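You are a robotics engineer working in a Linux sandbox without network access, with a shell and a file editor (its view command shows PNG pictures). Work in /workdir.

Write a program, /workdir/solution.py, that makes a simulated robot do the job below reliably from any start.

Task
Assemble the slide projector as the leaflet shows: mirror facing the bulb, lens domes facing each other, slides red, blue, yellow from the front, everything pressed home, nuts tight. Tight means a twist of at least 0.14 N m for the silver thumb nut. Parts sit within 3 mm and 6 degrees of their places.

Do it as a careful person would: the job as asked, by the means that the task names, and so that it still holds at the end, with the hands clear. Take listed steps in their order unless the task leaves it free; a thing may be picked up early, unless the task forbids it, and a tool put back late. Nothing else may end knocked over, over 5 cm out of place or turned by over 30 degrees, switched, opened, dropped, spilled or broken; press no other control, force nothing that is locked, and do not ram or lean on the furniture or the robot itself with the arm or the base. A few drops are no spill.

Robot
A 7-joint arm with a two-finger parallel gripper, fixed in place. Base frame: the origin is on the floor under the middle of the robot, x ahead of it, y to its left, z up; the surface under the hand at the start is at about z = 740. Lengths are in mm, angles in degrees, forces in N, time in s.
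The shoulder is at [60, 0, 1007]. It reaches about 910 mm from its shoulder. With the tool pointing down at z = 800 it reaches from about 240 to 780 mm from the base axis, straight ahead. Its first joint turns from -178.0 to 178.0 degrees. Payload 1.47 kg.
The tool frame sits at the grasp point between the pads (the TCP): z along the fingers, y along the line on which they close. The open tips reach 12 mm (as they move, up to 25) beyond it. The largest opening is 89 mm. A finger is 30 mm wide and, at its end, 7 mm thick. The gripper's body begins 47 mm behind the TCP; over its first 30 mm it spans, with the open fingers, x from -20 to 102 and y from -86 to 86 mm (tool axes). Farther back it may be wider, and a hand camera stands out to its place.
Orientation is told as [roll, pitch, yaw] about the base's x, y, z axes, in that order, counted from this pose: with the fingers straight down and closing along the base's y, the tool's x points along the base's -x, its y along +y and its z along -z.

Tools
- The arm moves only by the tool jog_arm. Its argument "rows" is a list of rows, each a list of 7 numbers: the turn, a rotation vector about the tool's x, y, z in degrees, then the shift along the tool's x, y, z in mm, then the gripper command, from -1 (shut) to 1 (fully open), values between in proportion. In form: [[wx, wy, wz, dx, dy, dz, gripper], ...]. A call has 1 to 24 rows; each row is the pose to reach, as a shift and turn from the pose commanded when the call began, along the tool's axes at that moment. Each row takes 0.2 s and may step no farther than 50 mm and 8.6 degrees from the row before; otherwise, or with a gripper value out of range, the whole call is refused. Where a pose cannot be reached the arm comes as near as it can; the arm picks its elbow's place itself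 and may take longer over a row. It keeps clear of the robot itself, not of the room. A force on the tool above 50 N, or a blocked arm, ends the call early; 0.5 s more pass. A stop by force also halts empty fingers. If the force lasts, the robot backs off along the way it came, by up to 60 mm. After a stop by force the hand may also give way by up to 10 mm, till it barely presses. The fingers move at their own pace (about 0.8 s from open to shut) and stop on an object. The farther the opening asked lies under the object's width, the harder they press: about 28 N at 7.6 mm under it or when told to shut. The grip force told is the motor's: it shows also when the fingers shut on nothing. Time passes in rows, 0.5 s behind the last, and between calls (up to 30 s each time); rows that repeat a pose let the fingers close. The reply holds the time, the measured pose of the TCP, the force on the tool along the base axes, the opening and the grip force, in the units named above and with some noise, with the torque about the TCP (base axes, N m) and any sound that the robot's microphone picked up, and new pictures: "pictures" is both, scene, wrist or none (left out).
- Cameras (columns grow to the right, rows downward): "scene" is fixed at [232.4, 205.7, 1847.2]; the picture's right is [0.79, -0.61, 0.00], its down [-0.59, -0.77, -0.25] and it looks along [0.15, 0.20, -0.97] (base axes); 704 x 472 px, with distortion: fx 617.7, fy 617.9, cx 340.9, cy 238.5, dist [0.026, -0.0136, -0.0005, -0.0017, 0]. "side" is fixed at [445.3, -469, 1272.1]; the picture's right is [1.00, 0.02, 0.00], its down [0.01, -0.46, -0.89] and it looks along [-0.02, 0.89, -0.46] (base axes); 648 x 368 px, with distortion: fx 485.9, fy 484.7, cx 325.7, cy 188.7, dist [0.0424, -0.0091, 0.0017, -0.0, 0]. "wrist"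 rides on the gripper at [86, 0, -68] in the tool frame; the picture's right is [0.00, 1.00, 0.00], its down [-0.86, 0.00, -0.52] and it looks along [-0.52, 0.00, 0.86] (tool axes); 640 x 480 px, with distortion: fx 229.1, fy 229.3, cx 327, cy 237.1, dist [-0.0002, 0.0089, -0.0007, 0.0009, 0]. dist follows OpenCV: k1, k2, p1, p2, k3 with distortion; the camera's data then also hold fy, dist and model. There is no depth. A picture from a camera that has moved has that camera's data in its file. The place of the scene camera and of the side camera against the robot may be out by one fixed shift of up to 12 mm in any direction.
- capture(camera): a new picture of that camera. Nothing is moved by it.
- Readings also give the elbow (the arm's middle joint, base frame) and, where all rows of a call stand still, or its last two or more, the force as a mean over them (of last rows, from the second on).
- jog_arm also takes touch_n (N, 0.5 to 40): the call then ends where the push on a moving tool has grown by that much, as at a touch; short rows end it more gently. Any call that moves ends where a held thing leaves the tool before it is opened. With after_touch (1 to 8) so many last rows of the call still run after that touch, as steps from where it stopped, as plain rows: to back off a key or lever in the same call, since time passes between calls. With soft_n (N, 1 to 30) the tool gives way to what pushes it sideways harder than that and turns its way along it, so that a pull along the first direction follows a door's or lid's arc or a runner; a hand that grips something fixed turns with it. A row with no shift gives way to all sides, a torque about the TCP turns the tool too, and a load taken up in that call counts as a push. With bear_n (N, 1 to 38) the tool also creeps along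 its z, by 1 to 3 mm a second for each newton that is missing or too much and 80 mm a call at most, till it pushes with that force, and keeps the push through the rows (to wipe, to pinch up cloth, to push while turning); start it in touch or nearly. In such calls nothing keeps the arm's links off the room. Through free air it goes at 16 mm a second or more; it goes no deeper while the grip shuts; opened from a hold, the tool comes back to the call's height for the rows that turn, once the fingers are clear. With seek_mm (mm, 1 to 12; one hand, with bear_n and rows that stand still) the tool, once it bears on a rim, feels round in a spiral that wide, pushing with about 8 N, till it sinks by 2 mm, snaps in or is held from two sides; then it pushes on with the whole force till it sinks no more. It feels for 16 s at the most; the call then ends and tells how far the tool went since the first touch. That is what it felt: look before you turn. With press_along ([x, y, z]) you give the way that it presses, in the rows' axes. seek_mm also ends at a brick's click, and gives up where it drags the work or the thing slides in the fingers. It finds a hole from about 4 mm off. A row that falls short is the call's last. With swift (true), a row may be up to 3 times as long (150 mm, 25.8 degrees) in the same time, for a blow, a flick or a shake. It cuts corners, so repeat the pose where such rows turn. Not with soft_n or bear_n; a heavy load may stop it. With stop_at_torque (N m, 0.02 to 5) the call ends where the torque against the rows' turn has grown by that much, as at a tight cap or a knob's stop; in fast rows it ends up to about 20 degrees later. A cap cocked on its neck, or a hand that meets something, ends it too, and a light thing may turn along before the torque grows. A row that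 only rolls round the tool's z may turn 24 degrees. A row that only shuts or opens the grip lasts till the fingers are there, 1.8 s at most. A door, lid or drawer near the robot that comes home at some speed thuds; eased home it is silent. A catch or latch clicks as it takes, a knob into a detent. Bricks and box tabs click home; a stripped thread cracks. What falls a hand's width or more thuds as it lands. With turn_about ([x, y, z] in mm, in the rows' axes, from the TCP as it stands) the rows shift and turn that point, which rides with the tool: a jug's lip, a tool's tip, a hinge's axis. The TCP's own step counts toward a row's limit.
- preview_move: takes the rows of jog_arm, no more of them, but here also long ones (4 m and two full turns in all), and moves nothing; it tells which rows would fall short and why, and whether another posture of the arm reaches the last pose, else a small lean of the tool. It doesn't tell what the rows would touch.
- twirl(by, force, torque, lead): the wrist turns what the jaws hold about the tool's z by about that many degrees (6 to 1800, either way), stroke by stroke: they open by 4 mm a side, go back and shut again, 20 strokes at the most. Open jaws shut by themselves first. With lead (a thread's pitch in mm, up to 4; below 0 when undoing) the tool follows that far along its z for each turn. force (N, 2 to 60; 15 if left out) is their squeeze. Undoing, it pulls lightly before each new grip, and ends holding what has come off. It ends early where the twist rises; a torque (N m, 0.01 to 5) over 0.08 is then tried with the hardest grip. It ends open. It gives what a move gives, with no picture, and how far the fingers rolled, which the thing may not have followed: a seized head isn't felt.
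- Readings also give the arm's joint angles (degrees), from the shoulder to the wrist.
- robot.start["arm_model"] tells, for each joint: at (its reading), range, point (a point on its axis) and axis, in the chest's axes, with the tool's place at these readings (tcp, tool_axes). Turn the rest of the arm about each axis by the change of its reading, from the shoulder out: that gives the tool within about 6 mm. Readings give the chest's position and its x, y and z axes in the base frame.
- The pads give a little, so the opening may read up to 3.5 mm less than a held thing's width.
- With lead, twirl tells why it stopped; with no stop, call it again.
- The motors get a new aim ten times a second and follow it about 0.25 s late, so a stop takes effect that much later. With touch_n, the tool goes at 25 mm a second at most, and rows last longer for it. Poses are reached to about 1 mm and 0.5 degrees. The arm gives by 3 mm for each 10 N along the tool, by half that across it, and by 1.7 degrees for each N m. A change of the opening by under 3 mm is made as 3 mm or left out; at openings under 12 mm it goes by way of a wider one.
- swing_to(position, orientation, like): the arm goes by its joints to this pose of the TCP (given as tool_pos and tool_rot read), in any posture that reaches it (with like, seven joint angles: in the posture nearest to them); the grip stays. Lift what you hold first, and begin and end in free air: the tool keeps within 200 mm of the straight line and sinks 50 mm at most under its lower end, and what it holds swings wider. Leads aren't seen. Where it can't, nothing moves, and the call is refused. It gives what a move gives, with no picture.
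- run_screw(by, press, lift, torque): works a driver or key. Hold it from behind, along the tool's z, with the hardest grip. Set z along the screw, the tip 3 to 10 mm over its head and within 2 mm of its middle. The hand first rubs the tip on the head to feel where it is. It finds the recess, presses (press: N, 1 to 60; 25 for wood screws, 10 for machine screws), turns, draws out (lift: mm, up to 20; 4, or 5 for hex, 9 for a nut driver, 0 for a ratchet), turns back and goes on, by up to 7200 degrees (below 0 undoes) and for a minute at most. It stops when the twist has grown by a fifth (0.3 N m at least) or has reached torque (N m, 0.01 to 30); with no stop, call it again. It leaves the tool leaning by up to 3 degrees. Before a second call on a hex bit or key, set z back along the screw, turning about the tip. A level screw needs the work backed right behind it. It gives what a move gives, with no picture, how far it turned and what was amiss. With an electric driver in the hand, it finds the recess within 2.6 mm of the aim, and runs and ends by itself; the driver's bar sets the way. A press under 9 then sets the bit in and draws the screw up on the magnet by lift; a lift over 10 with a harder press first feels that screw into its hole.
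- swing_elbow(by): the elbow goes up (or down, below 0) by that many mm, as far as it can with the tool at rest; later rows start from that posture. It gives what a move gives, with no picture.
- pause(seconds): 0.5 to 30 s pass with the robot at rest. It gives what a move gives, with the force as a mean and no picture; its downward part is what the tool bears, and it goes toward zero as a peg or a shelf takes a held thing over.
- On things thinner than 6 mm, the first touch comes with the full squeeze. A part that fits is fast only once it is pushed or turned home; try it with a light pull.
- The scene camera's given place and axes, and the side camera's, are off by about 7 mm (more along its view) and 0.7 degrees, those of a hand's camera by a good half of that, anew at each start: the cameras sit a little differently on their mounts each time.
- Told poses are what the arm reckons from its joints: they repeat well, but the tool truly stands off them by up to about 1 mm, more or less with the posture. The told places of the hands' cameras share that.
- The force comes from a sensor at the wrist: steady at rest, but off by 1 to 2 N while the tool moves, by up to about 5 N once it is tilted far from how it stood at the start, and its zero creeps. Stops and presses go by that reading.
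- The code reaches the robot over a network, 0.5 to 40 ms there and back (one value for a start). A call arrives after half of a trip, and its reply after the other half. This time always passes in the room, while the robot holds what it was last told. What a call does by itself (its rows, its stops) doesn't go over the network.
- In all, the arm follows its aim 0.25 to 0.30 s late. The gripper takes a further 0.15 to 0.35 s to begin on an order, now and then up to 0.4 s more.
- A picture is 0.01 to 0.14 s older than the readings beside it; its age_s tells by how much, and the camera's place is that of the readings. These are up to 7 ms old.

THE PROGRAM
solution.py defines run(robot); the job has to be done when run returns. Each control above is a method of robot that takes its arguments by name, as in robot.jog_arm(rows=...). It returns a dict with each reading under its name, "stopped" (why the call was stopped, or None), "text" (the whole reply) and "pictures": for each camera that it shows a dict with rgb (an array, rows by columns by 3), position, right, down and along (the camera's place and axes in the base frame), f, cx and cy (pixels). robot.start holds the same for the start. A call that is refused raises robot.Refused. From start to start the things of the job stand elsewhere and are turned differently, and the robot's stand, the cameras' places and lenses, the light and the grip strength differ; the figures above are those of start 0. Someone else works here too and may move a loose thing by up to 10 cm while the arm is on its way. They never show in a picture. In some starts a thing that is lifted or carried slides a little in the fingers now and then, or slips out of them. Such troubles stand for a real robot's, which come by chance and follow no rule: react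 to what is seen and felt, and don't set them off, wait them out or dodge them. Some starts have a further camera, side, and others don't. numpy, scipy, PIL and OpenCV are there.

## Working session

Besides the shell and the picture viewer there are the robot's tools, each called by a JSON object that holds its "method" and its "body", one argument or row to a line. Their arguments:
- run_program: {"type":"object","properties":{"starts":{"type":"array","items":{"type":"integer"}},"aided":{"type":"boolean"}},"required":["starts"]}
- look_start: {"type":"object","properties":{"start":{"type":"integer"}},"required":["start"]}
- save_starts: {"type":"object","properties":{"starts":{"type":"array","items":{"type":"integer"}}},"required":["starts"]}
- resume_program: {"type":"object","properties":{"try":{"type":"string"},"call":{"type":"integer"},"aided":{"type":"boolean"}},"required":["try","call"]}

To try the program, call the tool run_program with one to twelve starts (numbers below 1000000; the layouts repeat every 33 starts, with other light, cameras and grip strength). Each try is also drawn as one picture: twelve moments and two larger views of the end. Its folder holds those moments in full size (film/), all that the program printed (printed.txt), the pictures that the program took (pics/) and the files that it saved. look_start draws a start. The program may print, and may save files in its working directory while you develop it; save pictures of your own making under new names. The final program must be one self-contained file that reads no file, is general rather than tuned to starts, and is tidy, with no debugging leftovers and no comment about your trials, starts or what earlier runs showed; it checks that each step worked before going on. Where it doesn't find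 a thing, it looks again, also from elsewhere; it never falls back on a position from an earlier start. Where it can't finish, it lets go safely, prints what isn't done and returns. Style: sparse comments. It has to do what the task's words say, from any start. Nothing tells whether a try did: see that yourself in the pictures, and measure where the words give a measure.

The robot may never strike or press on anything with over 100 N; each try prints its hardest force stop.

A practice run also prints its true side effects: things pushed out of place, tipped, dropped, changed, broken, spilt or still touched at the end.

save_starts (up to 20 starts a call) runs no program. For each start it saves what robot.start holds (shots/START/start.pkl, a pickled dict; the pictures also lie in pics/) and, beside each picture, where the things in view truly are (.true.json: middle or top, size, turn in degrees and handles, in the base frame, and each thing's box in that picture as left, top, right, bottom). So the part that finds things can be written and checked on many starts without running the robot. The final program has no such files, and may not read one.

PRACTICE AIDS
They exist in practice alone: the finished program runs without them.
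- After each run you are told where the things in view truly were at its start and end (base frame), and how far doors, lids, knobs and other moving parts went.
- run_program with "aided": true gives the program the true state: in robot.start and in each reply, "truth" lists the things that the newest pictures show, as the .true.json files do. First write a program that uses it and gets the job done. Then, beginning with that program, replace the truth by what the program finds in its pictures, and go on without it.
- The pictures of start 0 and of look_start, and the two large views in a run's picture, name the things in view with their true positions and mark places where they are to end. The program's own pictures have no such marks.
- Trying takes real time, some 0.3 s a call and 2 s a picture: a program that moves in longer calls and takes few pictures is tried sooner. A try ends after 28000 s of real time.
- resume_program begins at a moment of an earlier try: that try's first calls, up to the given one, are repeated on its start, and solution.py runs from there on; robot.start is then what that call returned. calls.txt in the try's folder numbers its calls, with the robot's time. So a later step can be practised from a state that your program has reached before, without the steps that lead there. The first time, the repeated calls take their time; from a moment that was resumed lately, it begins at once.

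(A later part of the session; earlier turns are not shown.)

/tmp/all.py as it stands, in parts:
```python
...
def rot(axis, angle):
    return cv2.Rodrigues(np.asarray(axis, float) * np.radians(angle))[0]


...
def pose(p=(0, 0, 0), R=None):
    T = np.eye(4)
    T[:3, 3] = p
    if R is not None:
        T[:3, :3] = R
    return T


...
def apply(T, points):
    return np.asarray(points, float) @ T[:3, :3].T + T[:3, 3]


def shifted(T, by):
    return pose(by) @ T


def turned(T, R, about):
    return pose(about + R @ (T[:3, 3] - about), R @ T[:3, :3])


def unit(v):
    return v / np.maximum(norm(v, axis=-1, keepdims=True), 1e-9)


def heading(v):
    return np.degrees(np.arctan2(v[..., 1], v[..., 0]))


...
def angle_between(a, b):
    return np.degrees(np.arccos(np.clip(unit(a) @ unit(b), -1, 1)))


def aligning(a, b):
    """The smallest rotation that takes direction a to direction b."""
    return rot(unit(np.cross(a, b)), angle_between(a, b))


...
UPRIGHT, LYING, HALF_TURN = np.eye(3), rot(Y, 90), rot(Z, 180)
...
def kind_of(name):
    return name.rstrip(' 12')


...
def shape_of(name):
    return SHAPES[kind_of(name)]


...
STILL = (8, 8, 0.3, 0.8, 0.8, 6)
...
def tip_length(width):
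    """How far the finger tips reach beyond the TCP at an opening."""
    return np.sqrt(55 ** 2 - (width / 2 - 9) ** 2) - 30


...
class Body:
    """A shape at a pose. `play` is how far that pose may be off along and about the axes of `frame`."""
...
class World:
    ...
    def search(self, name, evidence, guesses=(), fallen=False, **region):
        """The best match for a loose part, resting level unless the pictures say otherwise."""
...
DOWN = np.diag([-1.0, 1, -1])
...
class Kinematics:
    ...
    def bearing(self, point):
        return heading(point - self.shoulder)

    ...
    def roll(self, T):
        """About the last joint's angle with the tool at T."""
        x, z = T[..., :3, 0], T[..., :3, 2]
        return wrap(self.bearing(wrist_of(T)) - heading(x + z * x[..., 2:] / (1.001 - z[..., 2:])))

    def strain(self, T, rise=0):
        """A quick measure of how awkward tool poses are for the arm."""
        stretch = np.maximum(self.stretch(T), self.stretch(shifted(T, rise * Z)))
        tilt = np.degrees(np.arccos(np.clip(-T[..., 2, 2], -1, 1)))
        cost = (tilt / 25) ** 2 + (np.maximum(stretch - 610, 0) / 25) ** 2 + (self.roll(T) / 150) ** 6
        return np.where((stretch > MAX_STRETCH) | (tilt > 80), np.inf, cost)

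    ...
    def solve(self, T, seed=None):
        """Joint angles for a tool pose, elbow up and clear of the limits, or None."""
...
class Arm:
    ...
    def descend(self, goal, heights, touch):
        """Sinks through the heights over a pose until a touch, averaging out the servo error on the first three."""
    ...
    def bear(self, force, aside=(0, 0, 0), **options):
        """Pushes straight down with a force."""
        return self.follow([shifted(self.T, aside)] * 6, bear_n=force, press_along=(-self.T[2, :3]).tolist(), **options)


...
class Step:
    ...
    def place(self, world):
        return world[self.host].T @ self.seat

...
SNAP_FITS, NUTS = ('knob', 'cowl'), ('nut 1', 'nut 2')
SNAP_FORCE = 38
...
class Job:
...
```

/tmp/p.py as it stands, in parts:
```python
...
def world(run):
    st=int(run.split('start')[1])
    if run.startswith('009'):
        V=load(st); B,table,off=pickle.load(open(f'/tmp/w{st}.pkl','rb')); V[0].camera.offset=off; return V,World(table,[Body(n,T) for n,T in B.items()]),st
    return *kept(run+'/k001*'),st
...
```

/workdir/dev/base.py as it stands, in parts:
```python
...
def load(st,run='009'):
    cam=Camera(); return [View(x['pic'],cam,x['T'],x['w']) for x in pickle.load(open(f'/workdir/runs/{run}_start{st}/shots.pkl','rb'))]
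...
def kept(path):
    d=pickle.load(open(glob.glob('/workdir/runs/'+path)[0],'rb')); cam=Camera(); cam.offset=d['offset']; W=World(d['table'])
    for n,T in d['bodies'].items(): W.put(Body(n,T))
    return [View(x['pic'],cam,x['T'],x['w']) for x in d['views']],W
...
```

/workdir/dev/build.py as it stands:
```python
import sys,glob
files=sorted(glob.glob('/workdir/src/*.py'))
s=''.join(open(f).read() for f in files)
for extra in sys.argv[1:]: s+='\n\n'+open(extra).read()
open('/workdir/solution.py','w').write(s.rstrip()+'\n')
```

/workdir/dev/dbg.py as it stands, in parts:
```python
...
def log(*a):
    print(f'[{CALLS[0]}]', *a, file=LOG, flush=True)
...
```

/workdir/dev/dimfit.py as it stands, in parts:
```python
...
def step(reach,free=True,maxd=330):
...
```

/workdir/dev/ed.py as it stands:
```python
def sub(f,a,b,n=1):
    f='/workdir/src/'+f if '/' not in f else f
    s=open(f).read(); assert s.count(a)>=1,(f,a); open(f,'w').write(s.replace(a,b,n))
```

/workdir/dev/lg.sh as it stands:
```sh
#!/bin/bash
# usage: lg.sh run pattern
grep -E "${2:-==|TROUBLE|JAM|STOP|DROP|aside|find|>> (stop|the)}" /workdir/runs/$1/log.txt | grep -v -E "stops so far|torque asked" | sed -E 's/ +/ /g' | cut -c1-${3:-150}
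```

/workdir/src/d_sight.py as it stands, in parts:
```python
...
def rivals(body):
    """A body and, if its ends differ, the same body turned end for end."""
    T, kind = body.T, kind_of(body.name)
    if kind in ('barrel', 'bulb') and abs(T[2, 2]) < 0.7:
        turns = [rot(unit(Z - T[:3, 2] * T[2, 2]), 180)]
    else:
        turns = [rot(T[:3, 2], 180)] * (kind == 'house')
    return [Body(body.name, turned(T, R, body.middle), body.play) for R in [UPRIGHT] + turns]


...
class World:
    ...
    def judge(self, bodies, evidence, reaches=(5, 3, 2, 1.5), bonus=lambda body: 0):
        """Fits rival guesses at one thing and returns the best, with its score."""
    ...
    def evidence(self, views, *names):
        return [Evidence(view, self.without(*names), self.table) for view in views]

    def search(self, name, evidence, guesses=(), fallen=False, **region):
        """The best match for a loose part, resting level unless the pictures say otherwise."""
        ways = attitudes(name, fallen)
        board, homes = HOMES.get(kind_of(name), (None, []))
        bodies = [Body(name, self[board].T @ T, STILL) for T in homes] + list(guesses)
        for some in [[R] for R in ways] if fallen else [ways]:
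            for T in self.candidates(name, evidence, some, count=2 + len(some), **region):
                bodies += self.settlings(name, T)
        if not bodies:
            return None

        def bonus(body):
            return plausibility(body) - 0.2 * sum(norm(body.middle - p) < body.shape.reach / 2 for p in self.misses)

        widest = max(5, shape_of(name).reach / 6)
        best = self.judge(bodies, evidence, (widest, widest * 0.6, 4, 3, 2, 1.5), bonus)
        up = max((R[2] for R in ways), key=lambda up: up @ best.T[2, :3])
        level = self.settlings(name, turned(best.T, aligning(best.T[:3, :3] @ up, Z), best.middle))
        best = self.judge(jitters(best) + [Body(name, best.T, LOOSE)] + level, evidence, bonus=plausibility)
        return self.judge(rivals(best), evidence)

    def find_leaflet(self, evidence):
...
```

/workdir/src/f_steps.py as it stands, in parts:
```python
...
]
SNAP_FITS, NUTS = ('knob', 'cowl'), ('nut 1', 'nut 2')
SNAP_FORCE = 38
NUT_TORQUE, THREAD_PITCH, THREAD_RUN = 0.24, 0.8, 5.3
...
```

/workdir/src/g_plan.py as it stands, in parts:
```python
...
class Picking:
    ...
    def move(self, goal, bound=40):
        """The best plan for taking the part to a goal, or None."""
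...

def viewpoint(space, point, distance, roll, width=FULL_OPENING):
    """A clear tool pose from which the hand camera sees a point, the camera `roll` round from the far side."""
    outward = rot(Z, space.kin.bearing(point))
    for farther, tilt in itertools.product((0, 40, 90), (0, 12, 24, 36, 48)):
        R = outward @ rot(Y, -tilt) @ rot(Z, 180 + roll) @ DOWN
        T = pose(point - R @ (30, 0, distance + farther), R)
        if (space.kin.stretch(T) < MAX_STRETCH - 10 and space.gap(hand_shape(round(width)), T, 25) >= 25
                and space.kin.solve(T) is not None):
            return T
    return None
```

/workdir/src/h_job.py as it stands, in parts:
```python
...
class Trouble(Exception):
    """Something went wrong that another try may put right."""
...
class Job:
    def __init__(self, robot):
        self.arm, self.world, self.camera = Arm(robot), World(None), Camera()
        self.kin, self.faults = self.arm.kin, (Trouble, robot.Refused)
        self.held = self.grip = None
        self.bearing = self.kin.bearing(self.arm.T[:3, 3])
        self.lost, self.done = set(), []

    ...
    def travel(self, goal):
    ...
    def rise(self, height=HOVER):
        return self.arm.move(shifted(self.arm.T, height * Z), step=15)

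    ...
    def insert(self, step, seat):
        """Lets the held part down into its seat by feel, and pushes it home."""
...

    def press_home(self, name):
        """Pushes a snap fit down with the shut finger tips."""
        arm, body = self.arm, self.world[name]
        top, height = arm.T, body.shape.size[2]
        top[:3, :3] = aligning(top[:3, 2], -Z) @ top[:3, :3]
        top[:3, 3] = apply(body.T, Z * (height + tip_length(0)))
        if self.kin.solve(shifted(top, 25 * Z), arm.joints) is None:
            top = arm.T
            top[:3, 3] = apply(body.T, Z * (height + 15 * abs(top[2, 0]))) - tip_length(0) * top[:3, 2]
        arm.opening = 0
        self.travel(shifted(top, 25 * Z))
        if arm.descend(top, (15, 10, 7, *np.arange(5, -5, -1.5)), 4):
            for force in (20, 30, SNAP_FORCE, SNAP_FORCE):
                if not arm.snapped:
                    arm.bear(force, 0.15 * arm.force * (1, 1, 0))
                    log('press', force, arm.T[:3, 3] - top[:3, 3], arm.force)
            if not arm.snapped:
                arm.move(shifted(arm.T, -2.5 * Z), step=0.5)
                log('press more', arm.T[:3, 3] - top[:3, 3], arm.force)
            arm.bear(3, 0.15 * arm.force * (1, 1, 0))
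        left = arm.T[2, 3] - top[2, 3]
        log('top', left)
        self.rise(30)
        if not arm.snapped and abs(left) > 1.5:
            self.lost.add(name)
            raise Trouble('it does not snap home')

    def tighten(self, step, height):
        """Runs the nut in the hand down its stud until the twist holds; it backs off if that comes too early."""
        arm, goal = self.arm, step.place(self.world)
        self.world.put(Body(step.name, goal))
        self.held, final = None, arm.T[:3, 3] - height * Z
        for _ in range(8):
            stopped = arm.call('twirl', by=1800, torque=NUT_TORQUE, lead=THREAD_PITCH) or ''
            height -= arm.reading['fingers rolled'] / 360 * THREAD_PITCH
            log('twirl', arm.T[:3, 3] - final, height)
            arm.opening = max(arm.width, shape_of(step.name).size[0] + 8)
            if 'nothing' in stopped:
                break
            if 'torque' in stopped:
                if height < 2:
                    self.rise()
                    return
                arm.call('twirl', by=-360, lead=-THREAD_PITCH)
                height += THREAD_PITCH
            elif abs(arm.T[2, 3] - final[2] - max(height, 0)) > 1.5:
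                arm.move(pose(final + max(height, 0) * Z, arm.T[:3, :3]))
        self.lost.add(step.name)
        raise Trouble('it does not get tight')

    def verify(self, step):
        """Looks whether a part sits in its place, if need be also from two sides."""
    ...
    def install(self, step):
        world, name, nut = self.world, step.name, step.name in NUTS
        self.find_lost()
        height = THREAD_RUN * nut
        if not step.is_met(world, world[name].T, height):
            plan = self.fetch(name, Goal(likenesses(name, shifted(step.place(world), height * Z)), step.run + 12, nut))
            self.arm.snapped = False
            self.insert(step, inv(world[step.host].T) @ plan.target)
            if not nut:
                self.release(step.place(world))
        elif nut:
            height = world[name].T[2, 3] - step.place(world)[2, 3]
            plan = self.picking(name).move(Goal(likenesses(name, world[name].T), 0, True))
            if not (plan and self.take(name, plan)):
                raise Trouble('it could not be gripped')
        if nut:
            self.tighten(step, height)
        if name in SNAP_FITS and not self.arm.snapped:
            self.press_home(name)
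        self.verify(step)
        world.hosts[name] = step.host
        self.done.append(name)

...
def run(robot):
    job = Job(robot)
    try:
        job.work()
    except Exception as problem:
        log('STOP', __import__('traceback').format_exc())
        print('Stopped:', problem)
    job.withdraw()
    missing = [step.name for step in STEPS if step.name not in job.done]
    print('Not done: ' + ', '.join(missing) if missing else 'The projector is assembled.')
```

```bash
cd /workdir && python3 - <<'E'
import sys,re; sys.path.insert(0,'dev')
from ed import sub
s=open('src/h_job.py').read()
old=s[s.index('    def press_home(self, name):'):s.index('    def tighten(self')]
sub('h_job.py',old,'''    def press(self, point):
        """Pushes down on a point with the shut finger tips, harder and harder until a snap is heard."""
        arm = self.arm
        top = fingertip_pose(self.kin, point, arm.T[:3, :3], arm.joints)
        arm.opening = 0
        self.travel(shifted(top, 25 * Z))
        if arm.descend(top, (15, 10, 7, *np.arange(5, -5, -1.5)), 4):
            for force in (20, 30, SNAP_FORCE, SNAP_FORCE):
                if not arm.snapped:
                    arm.bear(force, 0.15 * arm.force * (1, 1, 0))
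                    log('press', force, arm.T[:3, 3] - top[:3, 3], arm.force, round(angle_between(top[:3, 2], -Z)))
            if not arm.snapped:
                arm.move(shifted(arm.T, -2.5 * Z), step=0.5)
                log('press more', arm.T[:3, 3] - top[:3, 3], arm.force)
            arm.bear(3, 0.15 * arm.force * (1, 1, 0))
        self.rise(30)

    def press_home(self, step):
        """Presses a snap fit in its middle and, if that is not enough, to either side of it."""
        for aside in (-2, -6, 3):
            if not self.arm.snapped:
                top = apply(step.place(self.world), shape_of(step.name).size * Z)
                self.press(top + aside * rot(Z, self.kin.bearing(top)) @ X)

''')
sub('h_job.py','''        if name in SNAP_FITS and not self.arm.snapped:
            self.press_home(name)
        self.verify(step)
''','''        if name in SNAP_FITS:
            self.press_home(step)
        self.verify(step)
        if name in SNAP_FITS and not self.arm.snapped:
            self.doubts.append(f'{name} (in place, but no snap was heard)')
''')
sub('h_job.py',"self.lost, self.done = set(), []","self.lost, self.done, self.doubts = set(), [], []")
sub('h_job.py',"missing = [step.name for step","missing = job.doubts + [step.name for step")
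sub('g_plan.py','''def viewpoint(space''','''def fingertip_pose(kin, point, R, joints):
    """The most upright tool pose within reach, rolled as R, that sets the shut tips' lowest edge on a point."""
    upright, across = aligning(R[:, 2], -Z) @ R, rot(Z, kin.bearing(point)) @ -Y
    for tilt in range(0, 50, 8):
        R = rot(across, tilt) @ upright
        edge = np.r_[np.clip(-20 * R[2, :2], -1, 1) * (15, 7), tip_length(0)]
        T = pose(point - R @ edge, R)
        if all(kin.solve(shifted(T, up * Z), joints) is not None for up in (-5, 30)):
            break
    return T


def viewpoint(space''')
sub('d_sight.py','''    """A body and, if its ends differ, the same body turned end for end."""
    T, kind = body.T, kind_of(body.name)
    if kind in ('barrel', 'bulb') and abs(T[2, 2]) < 0.7:
        turns = [rot(unit(Z - T[:3, 2] * T[2, 2]), 180)]
    else:
        turns = [rot(T[:3, 2], 180)] * (kind == 'house')
    return [Body(body.name, turned(T, R, body.middle), body.play) for R in [UPRIGHT] + turns]
''','''    """A body, and the other poses in which it would have much the same outline."""
    T, poses = body.T, [body.T]
    if body.name in ('barrel', 'bulb') and abs(T[2, 2]) < 0.7:
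        poses.append(turned(T, rot(unit(Z - T[:3, 2] * T[2, 2]), 180), body.middle))
    if body.name == 'house':
        rolls = [turned(T, rot(T[:3, 0], angle), apply(T, body.shape.centre[0])) for angle in (90, 180, 270)]
        poses += [P for P in rolls if P[2, 2] > 0.7]
        poses += [P @ pose(R=HALF_TURN) for P in poses]
    return [Body(body.name, P, body.play) for P in poses]
''')
E
cat > /tmp/h.py <<'E'
exec(open('/workdir/dev/base.py').read())
print(sorted(os.path.basename(f) for f in glob.glob('/workdir/runs/023_start75/k*house*')))
for k in ('k028*','k029*'):
    V,W=kept('023_start75/'+k); ev=W.evidence(V,'house')
    R=rivals(Body('house',W['house'].T,STILL)); W.judge(R,ev)
    for b in R: print(b.T[2,:3].round(2),round(heading(b.T[:3,0])),np.array(b.scores),round(b.score,2))
E
python3 /tmp/h.py
echo "resume('023_start77/state_cowl.pkl', 1)" > /tmp/res.py; python3 dev/build.py dev/dbg.py /tmp/res.py
```

```text
['k026_house.pkl', 'k027_house.pkl', 'k028_find_house.pkl', 'k029_house.pkl', 'k030_find_house.pkl', 'k031_house.pkl', 'k032_house.pkl', 'k033_house.pkl', 'k034_house_aim.pkl', 'k035_house_set.pkl']
[-0.   -0.99 -0.12] 22 [1.87 0.68] 1.06
[-0.   -0.12  0.99] 22 [1.53 0.62] 0.99
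[ 0.    0.99 -0.12] -158 [1.92 0.68] 1.06
[0.   0.12 0.99] -158 [1.64 0.68] 1.05
[ 0.   -0.99 -0.12] 22 [2.03 0.67] 1.05
[ 0.   -0.12  0.99] 22 [1.64 0.6 ] 0.97
[-0.    0.99 -0.12] -158 [1.93 0.67] 1.05
[-0.    0.12  0.99] -158 [1.75 0.69] 1.07
```

{"method": "resume_program", "body": {
  "try": "023_start77",
  "call": 189
}}

```text
start 77: the program ran to its end; ended at 433 s after 30 calls; force stops 0; side effects: none; picture: runs/025_start77/film.png
truly, at the start (base frame, mm): projector bed middle [444.0, 553.0, 788.0], turned -47.0 degrees; black-framed mirror middle [50.0, 704.0, 779.0], turned -33.0 degrees; condenser lens middle [11.0, 729.0, 779.0], turned -33.0 degrees; condenser lens middle [95.0, 675.0, 779.0], turned -33.0 degrees; green heat filter middle [135.0, 650.0, 779.0], turned -33.0 degrees; red lamp house middle [100.0, 828.0, 797.0], turned 52.0 degrees; cream slide carrier middle [573.0, 382.0, 770.0], turned -45.0 degrees; red glass slide middle [501.0, 261.0, 774.0], turned -45.0 degrees; blue glass slide middle [530.0, 233.0, 774.0], turned -45.0 degrees; yellow glass slide middle [473.0, 290.0, 774.0], turned -45.0 degrees; black lens barrel middle [792.0, 332.0, 769.0], turned -130.0 degrees; brass strap middle [601.0, 276.0, 761.0], turned -45.0 degrees; projector bulb middle [208.0, 529.0, 752.0], turned -80.0 degrees; black chimney cowl middle [283.0, 788.0, 759.0], turned 107.0 degrees; cream tilt knob middle [703.0, 243.0, 758.0], turned -5.0 degrees; silver thumb nut middle [572.0, 184.0, 755.0], turned -45.0 degrees
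truly, at the end (base frame, mm): projector bed middle [444.0, 553.0, 788.0], turned -47.0 degrees; black-framed mirror middle [349.0, 655.0, 796.0], turned -47.0 degrees; condenser lens middle [399.0, 602.0, 796.0], turned -47.0 degrees; condenser lens middle [433.0, 565.0, 796.0], turned 134.0 degrees; green heat filter middle [416.0, 583.0, 796.0], turned -47.0 degrees; red lamp house middle [392.0, 609.0, 808.0], turned -46.0 degrees; cream slide carrier middle [573.0, 382.0, 770.0], turned -45.0 degrees; red glass slide middle [501.0, 261.0, 774.0], turned -45.0 degrees; blue glass slide middle [530.0, 233.0, 774.0], turned -45.0 degrees; yellow glass slide middle [473.0, 290.0, 774.0], turned -45.0 degrees; black lens barrel middle [792.0, 332.0, 769.0], turned -130.0 degrees; brass strap middle [601.0, 276.0, 761.0], turned -45.0 degrees; projector bulb middle [373.0, 629.0, 798.0], turned -162.0 degrees; black chimney cowl middle [372.0, 629.0, 856.0], turned 51.0 degrees; cream tilt knob middle [505.0, 418.0, 773.0], turned 108.0 degrees; silver thumb nut middle [572.0, 184.0, 755.0], turned -45.0 degrees
The projector is assembled.
```

```bash
cd /workdir && dev/lg.sh 025_start77 "press|snap|verify"; grep -h "heard" runs/02[0-3]_*/log.txt | head -400 | sed -E "s/.*(heard[^']*).*/\1/; s/[0-9.]+//g" | sort | uniq -c | sort -rn | head; grep -E "==|heard" runs/023_start82/log.txt | cut -c1-90
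```

```text
[204] pressed [ 0.09 0.13 -0.47] [-3. -6.1 11.5]
[213] press 20 [-0.52 0.67 0.41] [-4.2 -7.2 19.3] 8
[214] >> None ['heard: snap']
[214] press 30 [-0.62 -0.13 0.01] [ -5.9 -11.6 29.8] 8
[217] verify [-0.28 -0.88 -0.33] [0.24 0.56 0. ] 0.58
     57 heard: snap
[21] == bulb
[40] == knob
[67]    >> None ['heard: snap']
[70] == mirror
[97] == lens 1
[118] == lens 2
[140] == filter
[160] == house
[180] == cowl
[206]    >> None ['heard: snap']
[209] == barrel
[229] == strap
[248] == nut 1
[269] == nut 2
[291] == carrier
[312] == red slide
[331] == blue slide
[350] == yellow slide
```

```bash
cd /workdir && ls dev | tr '\n' ' '; echo; ls runs | tr '\n' ' ' | cut -c1-900; echo; for f in runs/00*/printed.txt runs/01[0-8]*/printed.txt runs/01[0-8]*/log.txt; do grep -l -i -E "snap|click|crack" $f; done 2>/dev/null | tr '\n' ' '; cat NOTES* dev/notes* 2>/dev/null | head -40
```

```text
ba.py base.py build.py chk.py dbg.py dim.pkl dimfit.py drop.py ed.py facing.py fallen.py final.py geo.py he0.npy inh.py inh2.py ins.py kin.py lg.sh lib0.py m0.py map.py models_p.py mont.py off.py off.sh off2.py off3.py p1.py plantest.py shovetest.py show.py t_survey.py tr.py v.py view.py vz.py x1.py 
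003_start0 004_start0 005_start0 006_start0 007_start0 008_start2 008_start21 009_start11 009_start13 009_start19 009_start20 009_start21 009_start26 009_start30 009_start35 009_start6 009_start9 010_start16 011_start16 012_start16 013_start1 014_start1 015_start3 016_start33 016_start34 016_start35 016_start39 016_start40 016_start46 016_start57 016_start59 017_start33 017_start35 017_start40 017_start46 018_start35 019_start37 019_start38 019_start41 019_start46 020_start10 020_start12 020_start14 020_start15 020_start17 020_start4 020_start5 020_start8 021_start18 021_start22 021_start23 021_start25 021_start27 021_start28 021_start29 021_start43 022_start31 022_start32 022_start61 022_start62 023_start66 023_start67 023_start68 023_start69 023_start72 023_start73 023_start75 023_start77 023_start79 023_start82 025_start77 

runs/012_start16/log.txt runs/014_start1/log.txt runs/015_start3/log.txt runs/016_start33/log.txt runs/016_start34/log.txt runs/016_start35/log.txt runs/016_start39/log.txt runs/016_start40/log.txt runs/016_start57/log.txt runs/016_start59/log.txt runs/017_start33/log.txt runs/017_start35/log.txt runs/017_start40/log.txt 
```

```bash
cd /workdir && cat > dev/hard.py <<'E'
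_install = Job.install
def install(job, step):
    _install(job, step)
    tops = {'bulb': (0,0,57), 'mirror': (0,0,59.8), 'lens 1': (0,0,59.8), 'lens 2': (0,0,59.8), 'filter': (0,0,59.8), 'house': (12,0,76.7), 'carrier': (0,27,43), 'blue slide': (0,0,50), 'strap': (0,0,7.9), 'barrel': (-20.4,0,-8)}
    if step.name in tops:
        job.arm.snapped = False
        log('HARD', step.name)
        P = step.place(job.world)
        if step.name in ('barrel', 'blue slide', 'house'):
            B = job.world['bed'].T[:3, :3]
            Ts = [pose(P[:3, 3] + 110 * Z, B @ rot(Z, a) @ DOWN) for a in (90, -90)]
            job.travel(min(Ts, key=lambda T: abs(job.kin.roll(T))))
        job.press(apply(P, tops[step.name]))
Job.install = install
E
python3 - <<'E'
import sys; sys.path.insert(0,'dev')
from ed import sub
sub('d_sight.py',"        return self.judge(rivals(best), evidence)\n","        return self.judge(rivals(best), evidence, bonus=lambda body: 0.08 * (body.T[2, 2] > 0.7))\n")
E
python3 dev/build.py dev/dbg.py dev/hard.py
```

```text
(no output)
```

{"method": "run_program", "body": {
  "starts": [82]
}}

```text
start 82: the program ran to its end; ended at 1150 s after 492 calls; force stops 0; side effects: none; picture: runs/026_start82/film.png
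truly, at the start (base frame, mm): projector bed middle [311.0, 354.0, 788.0], turned -44.0 degrees; black-framed mirror middle [-40.0, 581.0, 779.0], turned -53.0 degrees; condenser lens middle [-68.0, 619.0, 779.0], turned -53.0 degrees; condenser lens middle [-8.0, 539.0, 779.0], turned -53.0 degrees; green heat filter middle [21.0, 502.0, 779.0], turned -53.0 degrees; red lamp house middle [126.0, 746.0, 795.0], turned -76.0 degrees; cream slide carrier middle [541.0, 244.0, 770.0], turned 124.0 degrees; red glass slide middle [431.0, 120.0, 774.0], turned -45.0 degrees; blue glass slide middle [460.0, 92.0, 774.0], turned -45.0 degrees; yellow glass slide middle [403.0, 148.0, 774.0], turned -45.0 degrees; black lens barrel middle [669.0, 264.0, 765.0], turned -153.0 degrees; brass strap middle [530.0, 134.0, 761.0], turned -45.0 degrees; projector bulb middle [49.0, 464.0, 780.0], turned -53.0 degrees; black chimney cowl middle [19.0, 628.0, 759.0], turned 26.0 degrees; cream tilt knob middle [607.0, 59.0, 758.0], turned 141.0 degrees; silver thumb nut middle [502.0, 42.0, 755.0], turned -45.0 degrees
truly, at the end (base frame, mm): projector bed middle [312.0, 354.0, 788.0], turned -44.0 degrees; black-framed mirror middle [211.0, 450.0, 796.0], turned -44.0 degrees; condenser lens middle [264.0, 400.0, 796.0], turned -44.0 degrees; condenser lens middle [300.0, 365.0, 796.0], turned 136.0 degrees; green heat filter middle [282.0, 382.0, 796.0], turned -44.0 degrees; red lamp house middle [256.0, 406.0, 808.0], turned -44.0 degrees; cream slide carrier middle [331.0, 335.0, 781.0], turned -44.0 degrees; red glass slide middle [291.0, 293.0, 802.0], turned -44.0 degrees; blue glass slide middle [331.0, 334.0, 802.0], turned -44.0 degrees; yellow glass slide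 middle [371.0, 377.0, 802.0], turned -44.0 degrees; black lens barrel middle [385.0, 283.0, 795.0], turned -44.0 degrees; brass strap middle [379.0, 288.0, 821.0], turned -44.0 degrees; projector bulb middle [237.0, 426.0, 797.0], turned -88.0 degrees; black chimney cowl middle [236.0, 426.0, 856.0], turned 60.0 degrees; cream tilt knob middle [379.0, 222.0, 773.0], turned -102.0 degrees; silver thumb nut middle [405.0, 316.0, 831.0], turned -25.0 degrees
The projector is assembled.
```

```bash
cd /workdir && dev/lg.sh $(ls runs | tail -1) "HARD|press |heard|TROUBLE|STOP" 80
```

```text
[40] HARD bulb
[46] press 20 [1.3 3.92 0.81] [-1.2 -2.4 20. ] 0
[47] press 30 [1.5 4.32 0.91] [-2.7 -5.4 29.6] 0
[48] press 38 [1.5 4.82 0.91] [-4. -7.8 38.2] 0
[49] press 38 [1.5 4.52 0.91] [-3.6 -7.1 39.3] 0
[50] press more [1.4 4.62 0.91] [-3.5 -7.6 42.5]
[51] >> None ['heard: snap']
[76] press 20 [ 0.82 -0.22 1.51] [-5.8 -5.2 20.7] 0
[77] press 30 [ 0.82 -0.22 1.31] [-8.3 -7.1 31. ] 0
[78] >> None ['heard: snap']
[78] press 38 [ 0.62 -0.42 0.51] [-9.3 -7.2 37.1] 0
[105] HARD mirror
[111] press 20 [-0.31 0.8 0.44] [-1. -7.3 20.5] 0
[112] press 30 [-0.41 0.8 0.44] [-1.6 -9.5 28.7] 0
[113] press 38 [-0.41 0.7 0.34] [ -3.5 -11.9 37.2] 0
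[114] press 38 [-0.41 0.6 0.34] [-1.7 -8.9 37.5] 0
[115] press more [-0.51 0.6 0.34] [ -2.4 -11. 42. ]
[139] HARD lens 1
[145] press 20 [-0.27 0.11 0.62] [-4.4 -8.4 19.2] 0
[146] press 30 [-0.27 0.01 0.62] [ -6.7 -12. 30.7] 0
[147] press 38 [-0.37 -0.09 0.62] [ -6.5 -12.9 38.5] 0
[148] press 38 [-0.37 -0.19 0.62] [-4.4 -9.7 38.2] 0
[149] press more [-0.47 -0.19 0.62] [ -5.4 -11.5 42.3]
[173] HARD lens 2
[179] press 20 [0.51 0.78 0.84] [-5.5 -6.6 20.5] 0
[180] press 30 [0.21 0.98 0.84] [-6.4 -8.8 29.4] 0
[181] press 38 [0.41 0.68 0.84] [-7.5 -9.5 37.9] 0
[182] press 38 [0.31 0.58 0.84] [-5.4 -6.9 36.5] 0
[183] press more [0.31 0.58 0.74] [-7.2 -9.4 42.9]
[205] HARD filter
[211] press 20 [0.07 0.79 0.49] [-4.6 -6. 19.4] 0
[212] press 30 [-0.03 0.79 0.49] [-5. -8.6 28.9] 0
[213] press 38 [-0.03 0.79 0.49] [ -6.5 -10. 36.5] 0
[214] press 38 [-0.13 0.59 0.39] [-4.9 -7.9 38.2] 0
[215] press more [-0.13 0.69 0.39] [ -6. -10. 42.6]
[237] HARD house
[244] press 20 [0.05 1.1 0.72] [-4.3 -6.4 19.3] 0
[245] press 30 [0.05 1.1 0.62] [-4.7 -9.1 28.8] 0
[246] press 38 [-0.05 1. 0.62] [-5.7 -9.4 37.8] 0
[247] press 38 [-0.05 1. 0.62] [-3.7 -8. 38.6] 0
[248] press more [-0.05 1. 0.62] [ -4.9 -10.1 43.1]
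[274] press 20 [0.82 1.19 1.44] [-3.2 -6.3 19.3] 0
[275] >> None ['heard: snap']
[275] press 30 [0.82 0.69 0.34] [ -3.6 -11.1 31.4] 0
[299] HARD barrel
[306] press 20 [1.02 0.71 0.08] [-4.9 -4.1 19.5] 0
[307] press 30 [1.02 0.71 0.08] [-8.4 -5.8 29.6] 0
[308] press 38 [0.92 0.71 0.08] [-9.1 -6.7 36.8] 0
[309] press 38 [0.82 0.61 0.08] [-6.5 -6.3 39. ] 0
[310] press more [ 0.82 0.61 -0.02] [-8.1 -7.8 43.4]
[331] HARD strap
[337] press 20 [0.72 0.47 1.2 ] [-4.2 -3.5 19.3] 0
[338] press 30 [0.72 0.47 1.2 ] [-6.2 -7. 29.4] 0
[339] press 38 [0.72 0.47 1.2 ] [-8.5 -7.6 37.1] 0
[340] press 38 [0.72 0.37 1.2 ] [-6.1 -4.4 36.9] 0
[341] press more [0.72 0.47 1.2 ] [-8.2 -6.2 43.3]
[408] HARD carrier
[414] press 20 [4.98 4.42 0.1 ] [ 1.7 0.7 20.2] 0
[415] press 30 [ 8.08 7.92 -1.3 ] [ 4.2 2.6 30.4] 0
[416] press 38 [ 8.28 8.02 -1.4 ] [ 1.4 0.4 36.9] 0
[417] press 38 [ 8.38 8.12 -1.4 ] [ 0.6 -0.3 39.2] 0
[418] press more [ 8.38 8.22 -1.5 ] [-0.6 -1.8 43.1]
[458] HARD blue slide
[465] press 20 [ 1.02 0.66 -0.32] [-4.4 -5.2 20. ] 0
[466] press 30 [ 0.92 0.76 -0.52] [-5.4 -7.3 29.3] 0
[467] press 38 [ 0.72 0.86 -0.72] [-5.9 -8.1 36.9] 0
[468] press 38 [ 0.72 0.56 -0.72] [-5.5 -6.1 39.4] 0
[469] press more [ 0.82 0.56 -0.82] [-6.7 -7.8 43.5]
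```

```bash
cd /workdir && python3 - <<'E'
import glob,re,collections
c=collections.Counter()
for f in sorted(glob.glob('runs/*/log.txt')):
    step=None
    for i,l in enumerate(open(f)):
        if i>2500: break
        if '== ' in l: step=l.split('== ')[1].strip()
        if 'heard' in l: c[(step,re.search(r"heard[^']*",l).group(0))]+=1; 
        if 'heard' in l and step not in('knob','cowl'): print(f,l[:100].strip(),step)
print(c)
E
sed -n '/== bulb/,/== knob/p' runs/026_start82/log.txt | sed -E 's/ +/ /g' | cut -c1-110 | uniq; ls runs/00[3-7]_start0/pics | head -60 | tr '\n' ' '; python3 -c "
import json
for t in json.load(open('shots/68/pics/000_scene.true.json'))[:30] if isinstance(json.load(open('shots/68/pics/000_scene.true.json')),list) else [json.load(open('shots/68/pics/000_scene.true.json'))]: print(str(t)[:900])"
```

```text
runs/012_start16/log.txt [61]    >> stopped in row 5: it sank and bears again, or is held from two sides; the commanded pose knob 2.9 27.5 47.5 [3, 0]
runs/012_start16/log.txt heard: snap knob 2.9 27.5 47.5 [3, 0]
runs/012_start16/log.txt [221]    >> None ['heard: snap'] cowl 2.9 41 61 [1, 0]
runs/016_start35/log.txt [36]    >> stopped in row 6: it sank and bears again, or is held from two sides; the commanded pose bulb
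runs/019_start37/log.txt [33]    >> None ['heard: crash'] bulb
runs/021_start25/log.txt [36]    >> None ['heard: snap'] bulb
runs/023_start72/log.txt [37]    >> None ['heard: snap'] bulb
runs/023_start75/log.txt [36]    >> None ['heard: snap'] bulb
runs/026_start82/log.txt [51]    >> None ['heard: snap'] bulb
Counter({('knob', 'heard: snap'): 44, ('cowl', 'heard: snap'): 41, ('bulb', 'heard: snap'): 5, ('knob 2.9 27.5 47.5 [3, 0]', 'heard: snap'): 1, ('knob 2.9 27.5 47.5 [3, 0]', 'heard: snap\n'): 1, ('cowl 2.9 41 61 [1, 0]', 'heard: snap'): 1, ('bulb', 'heard: crash'): 1})
[21] == bulb
[21] take bulb 2.5 23.4 43.4 [2, 0]
[22] travel 13 [ 0.04 -1.58 0.19 -0.02 0.02 0.24] [ 65. 9. 28. 127. -8. 46. 1.]
[23] spot bulb [ 0.09 -0.1 0. -0.05 -0.18 -0.03] [1.26 0.51]
[27] down [ 0.18 0.24 0.54 0.16 -0.01 0.1 ] [ 0.3 -0.2 0.4]
[28] grip 23.4 23.7 25.6 [-0.1 -0.1 0.4] [ 0.19 0.15 0.34 0.16 -0.01 0.1 ]
[30] travel 8 [ 1.54 0.38 -0.52 -0.14 0.18 -0.17] [ 50. 9. 18. 128. -4. 43. 9.]
[31] in hand [-0.63 0.01 -0.34 0.05 -0.26 0. ] 0.41
[31] aim [ 0.35 0.37 -0.1 ] 0.46 896
[35] depth [-0.29 -0.34 -0.32] [-0.3 -1.3 0.8]
[36] pressed [-0.19 -0.04 -0.52] [-2.3 -5.9 13.1]
[40] verify [-0.04 -0.32 0.3 ] [-0.71 -0.19 -0.01] 0.52
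[40] HARD bulb
[41] travel 3 [-0.61 0.1 -0.01 -0.1 0.3 0. ] [ 49. 5. 18. 127. -2. 48. 8.]
[46] press 20 [1.3 3.92 0.81] [-1.2 -2.4 20. ] 0
[47] press 30 [1.5 4.32 0.91] [-2.7 -5.4 29.6] 0
[48] press 38 [1.5 4.82 0.91] [-4. -7.8 38.2] 0
[49] press 38 [1.5 4.52 0.91] [-3.6 -7.1 39.3] 0
[50] press more [1.4 4.62 0.91] [-3.5 -7.6 42.5]
[51] >> None ['heard: snap']
[52] == knob
{'time_s': 0.0, 'things': [{'name': 'projector bed', 'centre': [556.0, 467.0, 788.0], 'size': [320.0, 136.0, 96.0], 'yaw': 165.0, 'tilt': 0, 'foot_top_z': [740.0, 836.0], 'box': [252, 192, 445, 314]}, {'name': 'black-framed mirror', 'centre': [231.0, 671.0, 779.0], 'size': [8.0, 56.0, 60.0], 'yaw': -46.0, 'tilt': 0, 'foot_top_z': [749.0, 809.0], 'box': [115, 233, 140, 274]}, {'name': 'condenser lens', 'centre': [199.0, 705.0, 779.0], 'size': [14.0, 56.0, 60.0], 'yaw': -46.0, 'tilt': 0, 'foot_top_z': [749.0, 809.0], 'box': [87, 228, 114, 268]}, {'name': 'condenser lens', 'centre': [268.0, 633.0, 779.0], 'size': [14.0, 56.0, 60.0], 'yaw': -46.0, 'tilt': 0, 'foot_top_z': [749.0, 809.0], 'box': [144, 238, 167, 279]}, {'name': 'green heat filter', 'centre': [300.0, 599.0, 779.0], 'size': [8.0, 56.0, 60.0], 'yaw': -46.0, 'tilt': 0, 'foot_top_z': [749.0, 809.0], 'box': [174, 243, 194, 284]}, {'ls: cannot access 'runs/00[3-7]_start0/pics': No such file or directory
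```

```bash
cd /workdir && python3 - <<'E'
import sys,re; sys.path.insert(0,'dev')
from ed import sub
s=open('src/h_job.py').read()
old=s[s.index('    def press(self, point):'):s.index('    def press_home(self')]
sub('h_job.py',old,'''    def press(self, point):
        """Pushes down on a point with the shut finger tips, harder and harder until a snap is heard."""
        arm = self.arm
        top = fingertip_pose(self.kin, point, arm.T[:3, :3])
        if top is None:
            raise Trouble('it cannot be reached for pressing')
        arm.opening = 0
        self.travel(shifted(top, 25 * Z))
        if arm.descend(top, (15, 10, 7, *np.arange(5, -5, -1.5)), 4):
            for force in SNAP_FORCES:
                if not arm.snapped:
                    # The loaded arm strays sideways; steering it back keeps the push straight.
                    arm.bear(force, ((top - arm.T)[:3, 3] + 0.25 * arm.force) * (1, 1, 0))
                    log('press', force, arm.T[:3, 3] - top[:3, 3], arm.force, round(angle_between(top[:3, 2], -Z)))
            if not arm.snapped:
                arm.move(shifted(arm.T, -3.5 * Z), step=0.5)
                log('press more', arm.T[:3, 3] - top[:3, 3], arm.force)
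            for force in (25, 14, 4):
                if force < arm.force[2]:
                    arm.bear(force, ((top - arm.T)[:3, 3] + 0.25 * arm.force) * (1, 1, 0))
                    log('press off', arm.T[:3, 3] - top[:3, 3], arm.force)
        self.rise(30)

''')
s=open('src/g_plan.py').read()
old=s[s.index('def fingertip_pose('):s.index('def viewpoint(')]
sub('g_plan.py',old,'''def fingertip_pose(kin, point, R):
    """The most upright tool pose, rolled much as R, that sets the shut tips' lowest edge on a point, or None."""
    upright, across, rated = aligning(R[:, 2], -Z) @ R, rot(Z, kin.bearing(point)) @ -Y, []
    for tilt, roll in itertools.product(range(0, 50, 8), range(-90, 91, 30)):
        R = rot(across, tilt) @ upright @ rot(Z, roll)
        edge = np.r_[np.clip(-20 * R[2, :2], -1, 1) * (15, 7), tip_length(0)]
        T = pose(point - R @ edge, R)
        rated.append((kin.strain(T, 30) + tilt / 4 + abs(roll) / 90, T))
    return next((T for _, T in sorted(rated, key=lambda r: r[0]) if kin.solve(shifted(T, 30 * Z)) is not None), None)


''')
sub('f_steps.py',"SNAP_FITS, NUTS = ('knob', 'cowl')","SNAP_FITS, NUTS = ('bulb', 'knob', 'cowl')")
sub('f_steps.py',"SNAP_FORCE = 38","SNAP_FORCES = (10, 18, 25, 32, 38, 38, 38)")
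E
echo "STEPS[:] = STEPS[:2]" > /tmp/two.py; python3 dev/build.py dev/dbg.py /tmp/two.py
cat > dev/pr.py <<'E'
"""press summaries: pr.py RUNPREFIX"""
import glob,re,sys
for f in sorted(glob.glob(f'/workdir/runs/{sys.argv[1]}*/log.txt')):
    s=open(f).read(300000)
    for m in re.finditer(r'== ([\w ]+)\n(.*?)(?=\] == |\Z)',s,re.S):
        out=[]
        for l in m.group(2).split('\n'):
            if re.search(r'\] press',l):
                v=[list(map(float,x.split())) for x in re.findall(r'\[([^\]]*)\]',l)[1:]]
                if len(sys.argv)>2: out.append(f'{v[1][2]:.0f}') if 'off' not in l else 0
                else: out.append(f'{v[1][2]:.0f}N/{(v[1][0]**2+v[1][1]**2)**.5:.0f}(z{v[0][2]:.1f} r{(v[0][0]**2+v[0][1]**2)**.5:.1f})')
            if 'heard' in l: out.append(re.search(r"heard: (\w+)",l).group(1).upper())
        if len(out)>1: print(f.split('start')[1][:-8],m.group(1),*out)
E
```

```text
(no output)
```

{"method": "run_program", "body": {
  "starts": [82,77,68]
}}

```text
start 82: the program ran to its end; ended at 186 s after 88 calls; force stops 0; side effects: none; picture: runs/027_start82/film.png
truly, at the start (base frame, mm): projector bed middle [311.0, 354.0, 788.0], turned -44.0 degrees; black-framed mirror middle [-40.0, 581.0, 779.0], turned -53.0 degrees; condenser lens middle [-68.0, 619.0, 779.0], turned -53.0 degrees; condenser lens middle [-8.0, 539.0, 779.0], turned -53.0 degrees; green heat filter middle [21.0, 502.0, 779.0], turned -53.0 degrees; red lamp house middle [126.0, 746.0, 795.0], turned -76.0 degrees; cream slide carrier middle [541.0, 244.0, 770.0], turned 124.0 degrees; red glass slide middle [431.0, 120.0, 774.0], turned -45.0 degrees; blue glass slide middle [460.0, 92.0, 774.0], turned -45.0 degrees;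 yellow glass slide middle [403.0, 148.0, 774.0], turned -45.0 degrees; black lens barrel middle [669.0, 264.0, 765.0], turned -153.0 degrees; brass strap middle [530.0, 134.0, 761.0], turned -45.0 degrees; projector bulb middle [49.0, 464.0, 780.0], turned -53.0 degrees; black chimney cowl middle [19.0, 628.0, 759.0], turned 26.0 degrees; cream tilt knob middle [607.0, 59.0, 758.0], turned 141.0 degrees; silver thumb nut middle [502.0, 42.0, 755.0], turned -45.0 degrees
truly, at the end (base frame, mm): projector bed middle [311.0, 354.0, 788.0], turned -44.0 degrees; black-framed mirror middle [-40.0, 581.0, 779.0], turned -53.0 degrees; condenser lens middle [-68.0, 619.0, 779.0], turned -53.0 degrees; condenser lens middle [-8.0, 539.0, 779.0], turned -53.0 degrees; green heat filter middle [21.0, 502.0, 779.0], turned -53.0 degrees; red lamp house middle [126.0, 746.0, 795.0], turned -76.0 degrees; cream slide carrier middle [541.0, 244.0, 770.0], turned 124.0 degrees; red glass slide middle [431.0, 120.0, 774.0], turned -45.0 degrees; blue glass slide middle [460.0, 92.0, 774.0], turned -45.0 degrees; yellow glass slide middle [403.0, 148.0, 774.0], turned -45.0 degrees; black lens barrel middle [669.0, 264.0, 765.0], turned -153.0 degrees; brass strap middle [530.0, 134.0, 761.0], turned -45.0 degrees; projector bulb middle [236.0, 426.0, 797.0], turned -88.0 degrees; black chimney cowl middle [19.0, 628.0, 759.0], turned 26.0 degrees; cream tilt knob middle [379.0, 222.0, 773.0], turned -96.0 degrees; silver thumb nut middle [502.0, 42.0, 755.0], turned -45.0 degrees
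The projector is assembled.

start 77: the program ran to its end; ended at 183 s after 85 calls; force stops 0; side effects: none; picture: runs/027_start77/film.png
truly, at the start (base frame, mm): projector bed middle [444.0, 553.0, 788.0], turned -47.0 degrees; black-framed mirror middle [50.0, 704.0, 779.0], turned -33.0 degrees; condenser lens middle [11.0, 729.0, 779.0], turned -33.0 degrees; condenser lens middle [95.0, 675.0, 779.0], turned -33.0 degrees; green heat filter middle [135.0, 650.0, 779.0], turned -33.0 degrees; red lamp house middle [100.0, 828.0, 797.0], turned 52.0 degrees; cream slide carrier middle [573.0, 382.0, 770.0], turned -45.0 degrees; red glass slide middle [501.0, 261.0, 774.0], turned -45.0 degrees; blue glass slide middle [530.0, 233.0, 774.0], turned -45.0 degrees; yellow glass slide middle [473.0, 290.0, 774.0], turned -45.0 degrees; black lens barrel middle [792.0, 332.0, 769.0], turned -130.0 degrees; brass strap middle [601.0, 276.0, 761.0], turned -45.0 degrees; projector bulb middle [208.0, 529.0, 752.0], turned -80.0 degrees; black chimney cowl middle [283.0, 788.0, 759.0], turned 107.0 degrees; cream tilt knob middle [703.0, 243.0, 758.0], turned -5.0 degrees; silver thumb nut middle [572.0, 184.0, 755.0], turned -45.0 degrees
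truly, at the end (base frame, mm): projector bed middle [444.0, 553.0, 788.0], turned -47.0 degrees; black-framed mirror middle [50.0, 704.0, 779.0], turned -33.0 degrees; condenser lens middle [11.0, 729.0, 779.0], turned -33.0 degrees; condenser lens middle [95.0, 675.0, 779.0], turned -33.0 degrees; green heat filter middle [135.0, 650.0, 779.0], turned -33.0 degrees; red lamp house middle [100.0, 828.0, 797.0], turned 52.0 degrees; cream slide carrier middle [573.0, 382.0, 770.0], turned -45.0 degrees; red glass slide middle [501.0, 261.0, 774.0], turned -45.0 degrees; blue glass slide middle [530.0, 233.0, 774.0], turned -45.0 degrees; yellow glass slide middle [473.0, 290.0, 774.0], turned -45.0 degrees; black lens barrel middle [792.0, 332.0, 769.0], turned -130.0 degrees; brass strap middle [601.0, 276.0, 761.0], turned -45.0 degrees; projector bulb middle [373.0, 629.0, 797.0], turned -160.0 degrees; black chimney cowl middle [283.0, 788.0, 759.0], turned 107.0 degrees; cream tilt knob middle [505.0, 418.0, 773.0], turned 103.0 degrees; silver thumb nut middle [572.0, 184.0, 755.0], turned -45.0 degrees
The projector is assembled.

start 68: the program ran to its end; ended at 184 s after 86 calls; force stops 0; side effects: none; picture: runs/027_start68/film.png
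truly, at the start (base frame, mm): projector bed middle [556.0, 467.0, 788.0], turned 165.0 degrees; black-framed mirror middle [231.0, 671.0, 779.0], turned -46.0 degrees; condenser lens middle [199.0, 705.0, 779.0], turned -46.0 degrees; condenser lens middle [268.0, 633.0, 779.0], turned -46.0 degrees; green heat filter middle [300.0, 599.0, 779.0], turned -46.0 degrees; red lamp house middle [266.0, 808.0, 797.0], turned 43.0 degrees; cream slide carrier middle [714.0, 311.0, 770.0], turned -45.0 degrees; red glass slide middle [643.0, 191.0, 774.0], turned -45.0 degrees; blue glass slide middle [672.0, 163.0, 774.0], turned -45.0 degrees; yellow glass slide middle [615.0, 219.0, 774.0], turned -45.0 degrees; black lens barrel middle [858.0, 328.0, 765.0], turned -42.0 degrees; brass strap middle [742.0, 205.0, 761.0], turned -45.0 degrees; projector bulb middle [333.0, 565.0, 780.0], turned -46.0 degrees; black chimney cowl middle [370.0, 604.0, 759.0], turned 51.0 degrees; cream tilt knob middle [829.0, 97.0, 754.0], turned -161.0 degrees; silver thumb nut middle [730.0, 119.0, 755.0], turned 62.0 degrees
truly, at the end (base frame, mm): projector bed middle [556.0, 467.0, 788.0], turned 165.0 degrees; black-framed mirror middle [231.0, 671.0, 779.0], turned -46.0 degrees; condenser lens middle [199.0, 705.0, 779.0], turned -46.0 degrees; condenser lens middle [268.0, 633.0, 779.0], turned -46.0 degrees; green heat filter middle [300.0, 599.0, 779.0], turned -46.0 degrees; red lamp house middle [266.0, 808.0, 797.0], turned 43.0 degrees; cream slide carrier middle [714.0, 311.0, 770.0], turned -45.0 degrees; red glass slide middle [643.0, 191.0, 774.0], turned -45.0 degrees; blue glass slide middle [672.0, 163.0, 774.0], turned -45.0 degrees; yellow glass slide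 middle [615.0, 219.0, 774.0], turned -45.0 degrees; black lens barrel middle [858.0, 328.0, 765.0], turned -42.0 degrees; brass strap middle [742.0, 205.0, 761.0], turned -45.0 degrees; projector bulb middle [656.0, 439.0, 797.0], turned -87.0 degrees; black chimney cowl middle [370.0, 604.0, 759.0], turned 51.0 degrees; cream tilt knob middle [434.0, 551.0, 773.0], turned -124.0 degrees; silver thumb nut middle [730.0, 119.0, 755.0], turned 62.0 degrees
The projector is assembled.
```

```bash
cd /workdir && python3 dev/pr.py 027
```

```text
68 bulb 15N/8(z-1.9 r3.0) 10N/1(z0.2 r1.3) SNAP 19N/5(z-1.1 r0.2) 14N/1(z-1.1 r0.5) 4N/2(z-0.9 r1.2)
68 knob 12N/6(z-0.3 r0.9) 10N/2(z0.6 r2.1) 18N/2(z0.4 r1.8) 26N/5(z0.2 r1.6) SNAP 32N/2(z-0.4 r1.1) 25N/4(z-0.3 r1.0) 14N/9(z-0.1 r0.3) 4N/3(z-0.4 r3.5)
77 bulb 16N/8(z-0.9 r0.5) 10N/1(z1.5 r1.2) SNAP 18N/3(z0.6 r0.9) 14N/1(z0.9 r0.5) 4N/3(z0.7 r1.8)
77 knob 12N/5(z0.9 r0.9) 10N/3(z1.8 r1.4) 18N/5(z1.6 r1.3) 26N/5(z1.4 r1.0) SNAP 33N/6(z0.6 r0.3) 24N/1(z0.6 r0.2) 13N/8(z0.8 r0.2) 4N/3(z0.7 r3.3)
82 bulb 13N/6(z0.0 r0.3) 11N/2(z1.2 r1.3) 17N/2(z1.1 r1.1) 24N/1(z0.6 r2.3) SNAP 33N/7(z-0.2 r0.3) 26N/1(z-0.2 r0.5) 14N/5(z-0.1 r0.5) 5N/2(z0.1 r3.8)
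82 knob 12N/4(z0.6 r0.4) 9N/3(z1.6 r0.9) 19N/6(z1.5 r0.7) 25N/6(z1.4 r0.7) SNAP 30N/6(z0.3 r0.5) 26N/3(z0.4 r0.5) 13N/6(z0.5 r0.6) 4N/3(z0.7 r2.7)
```

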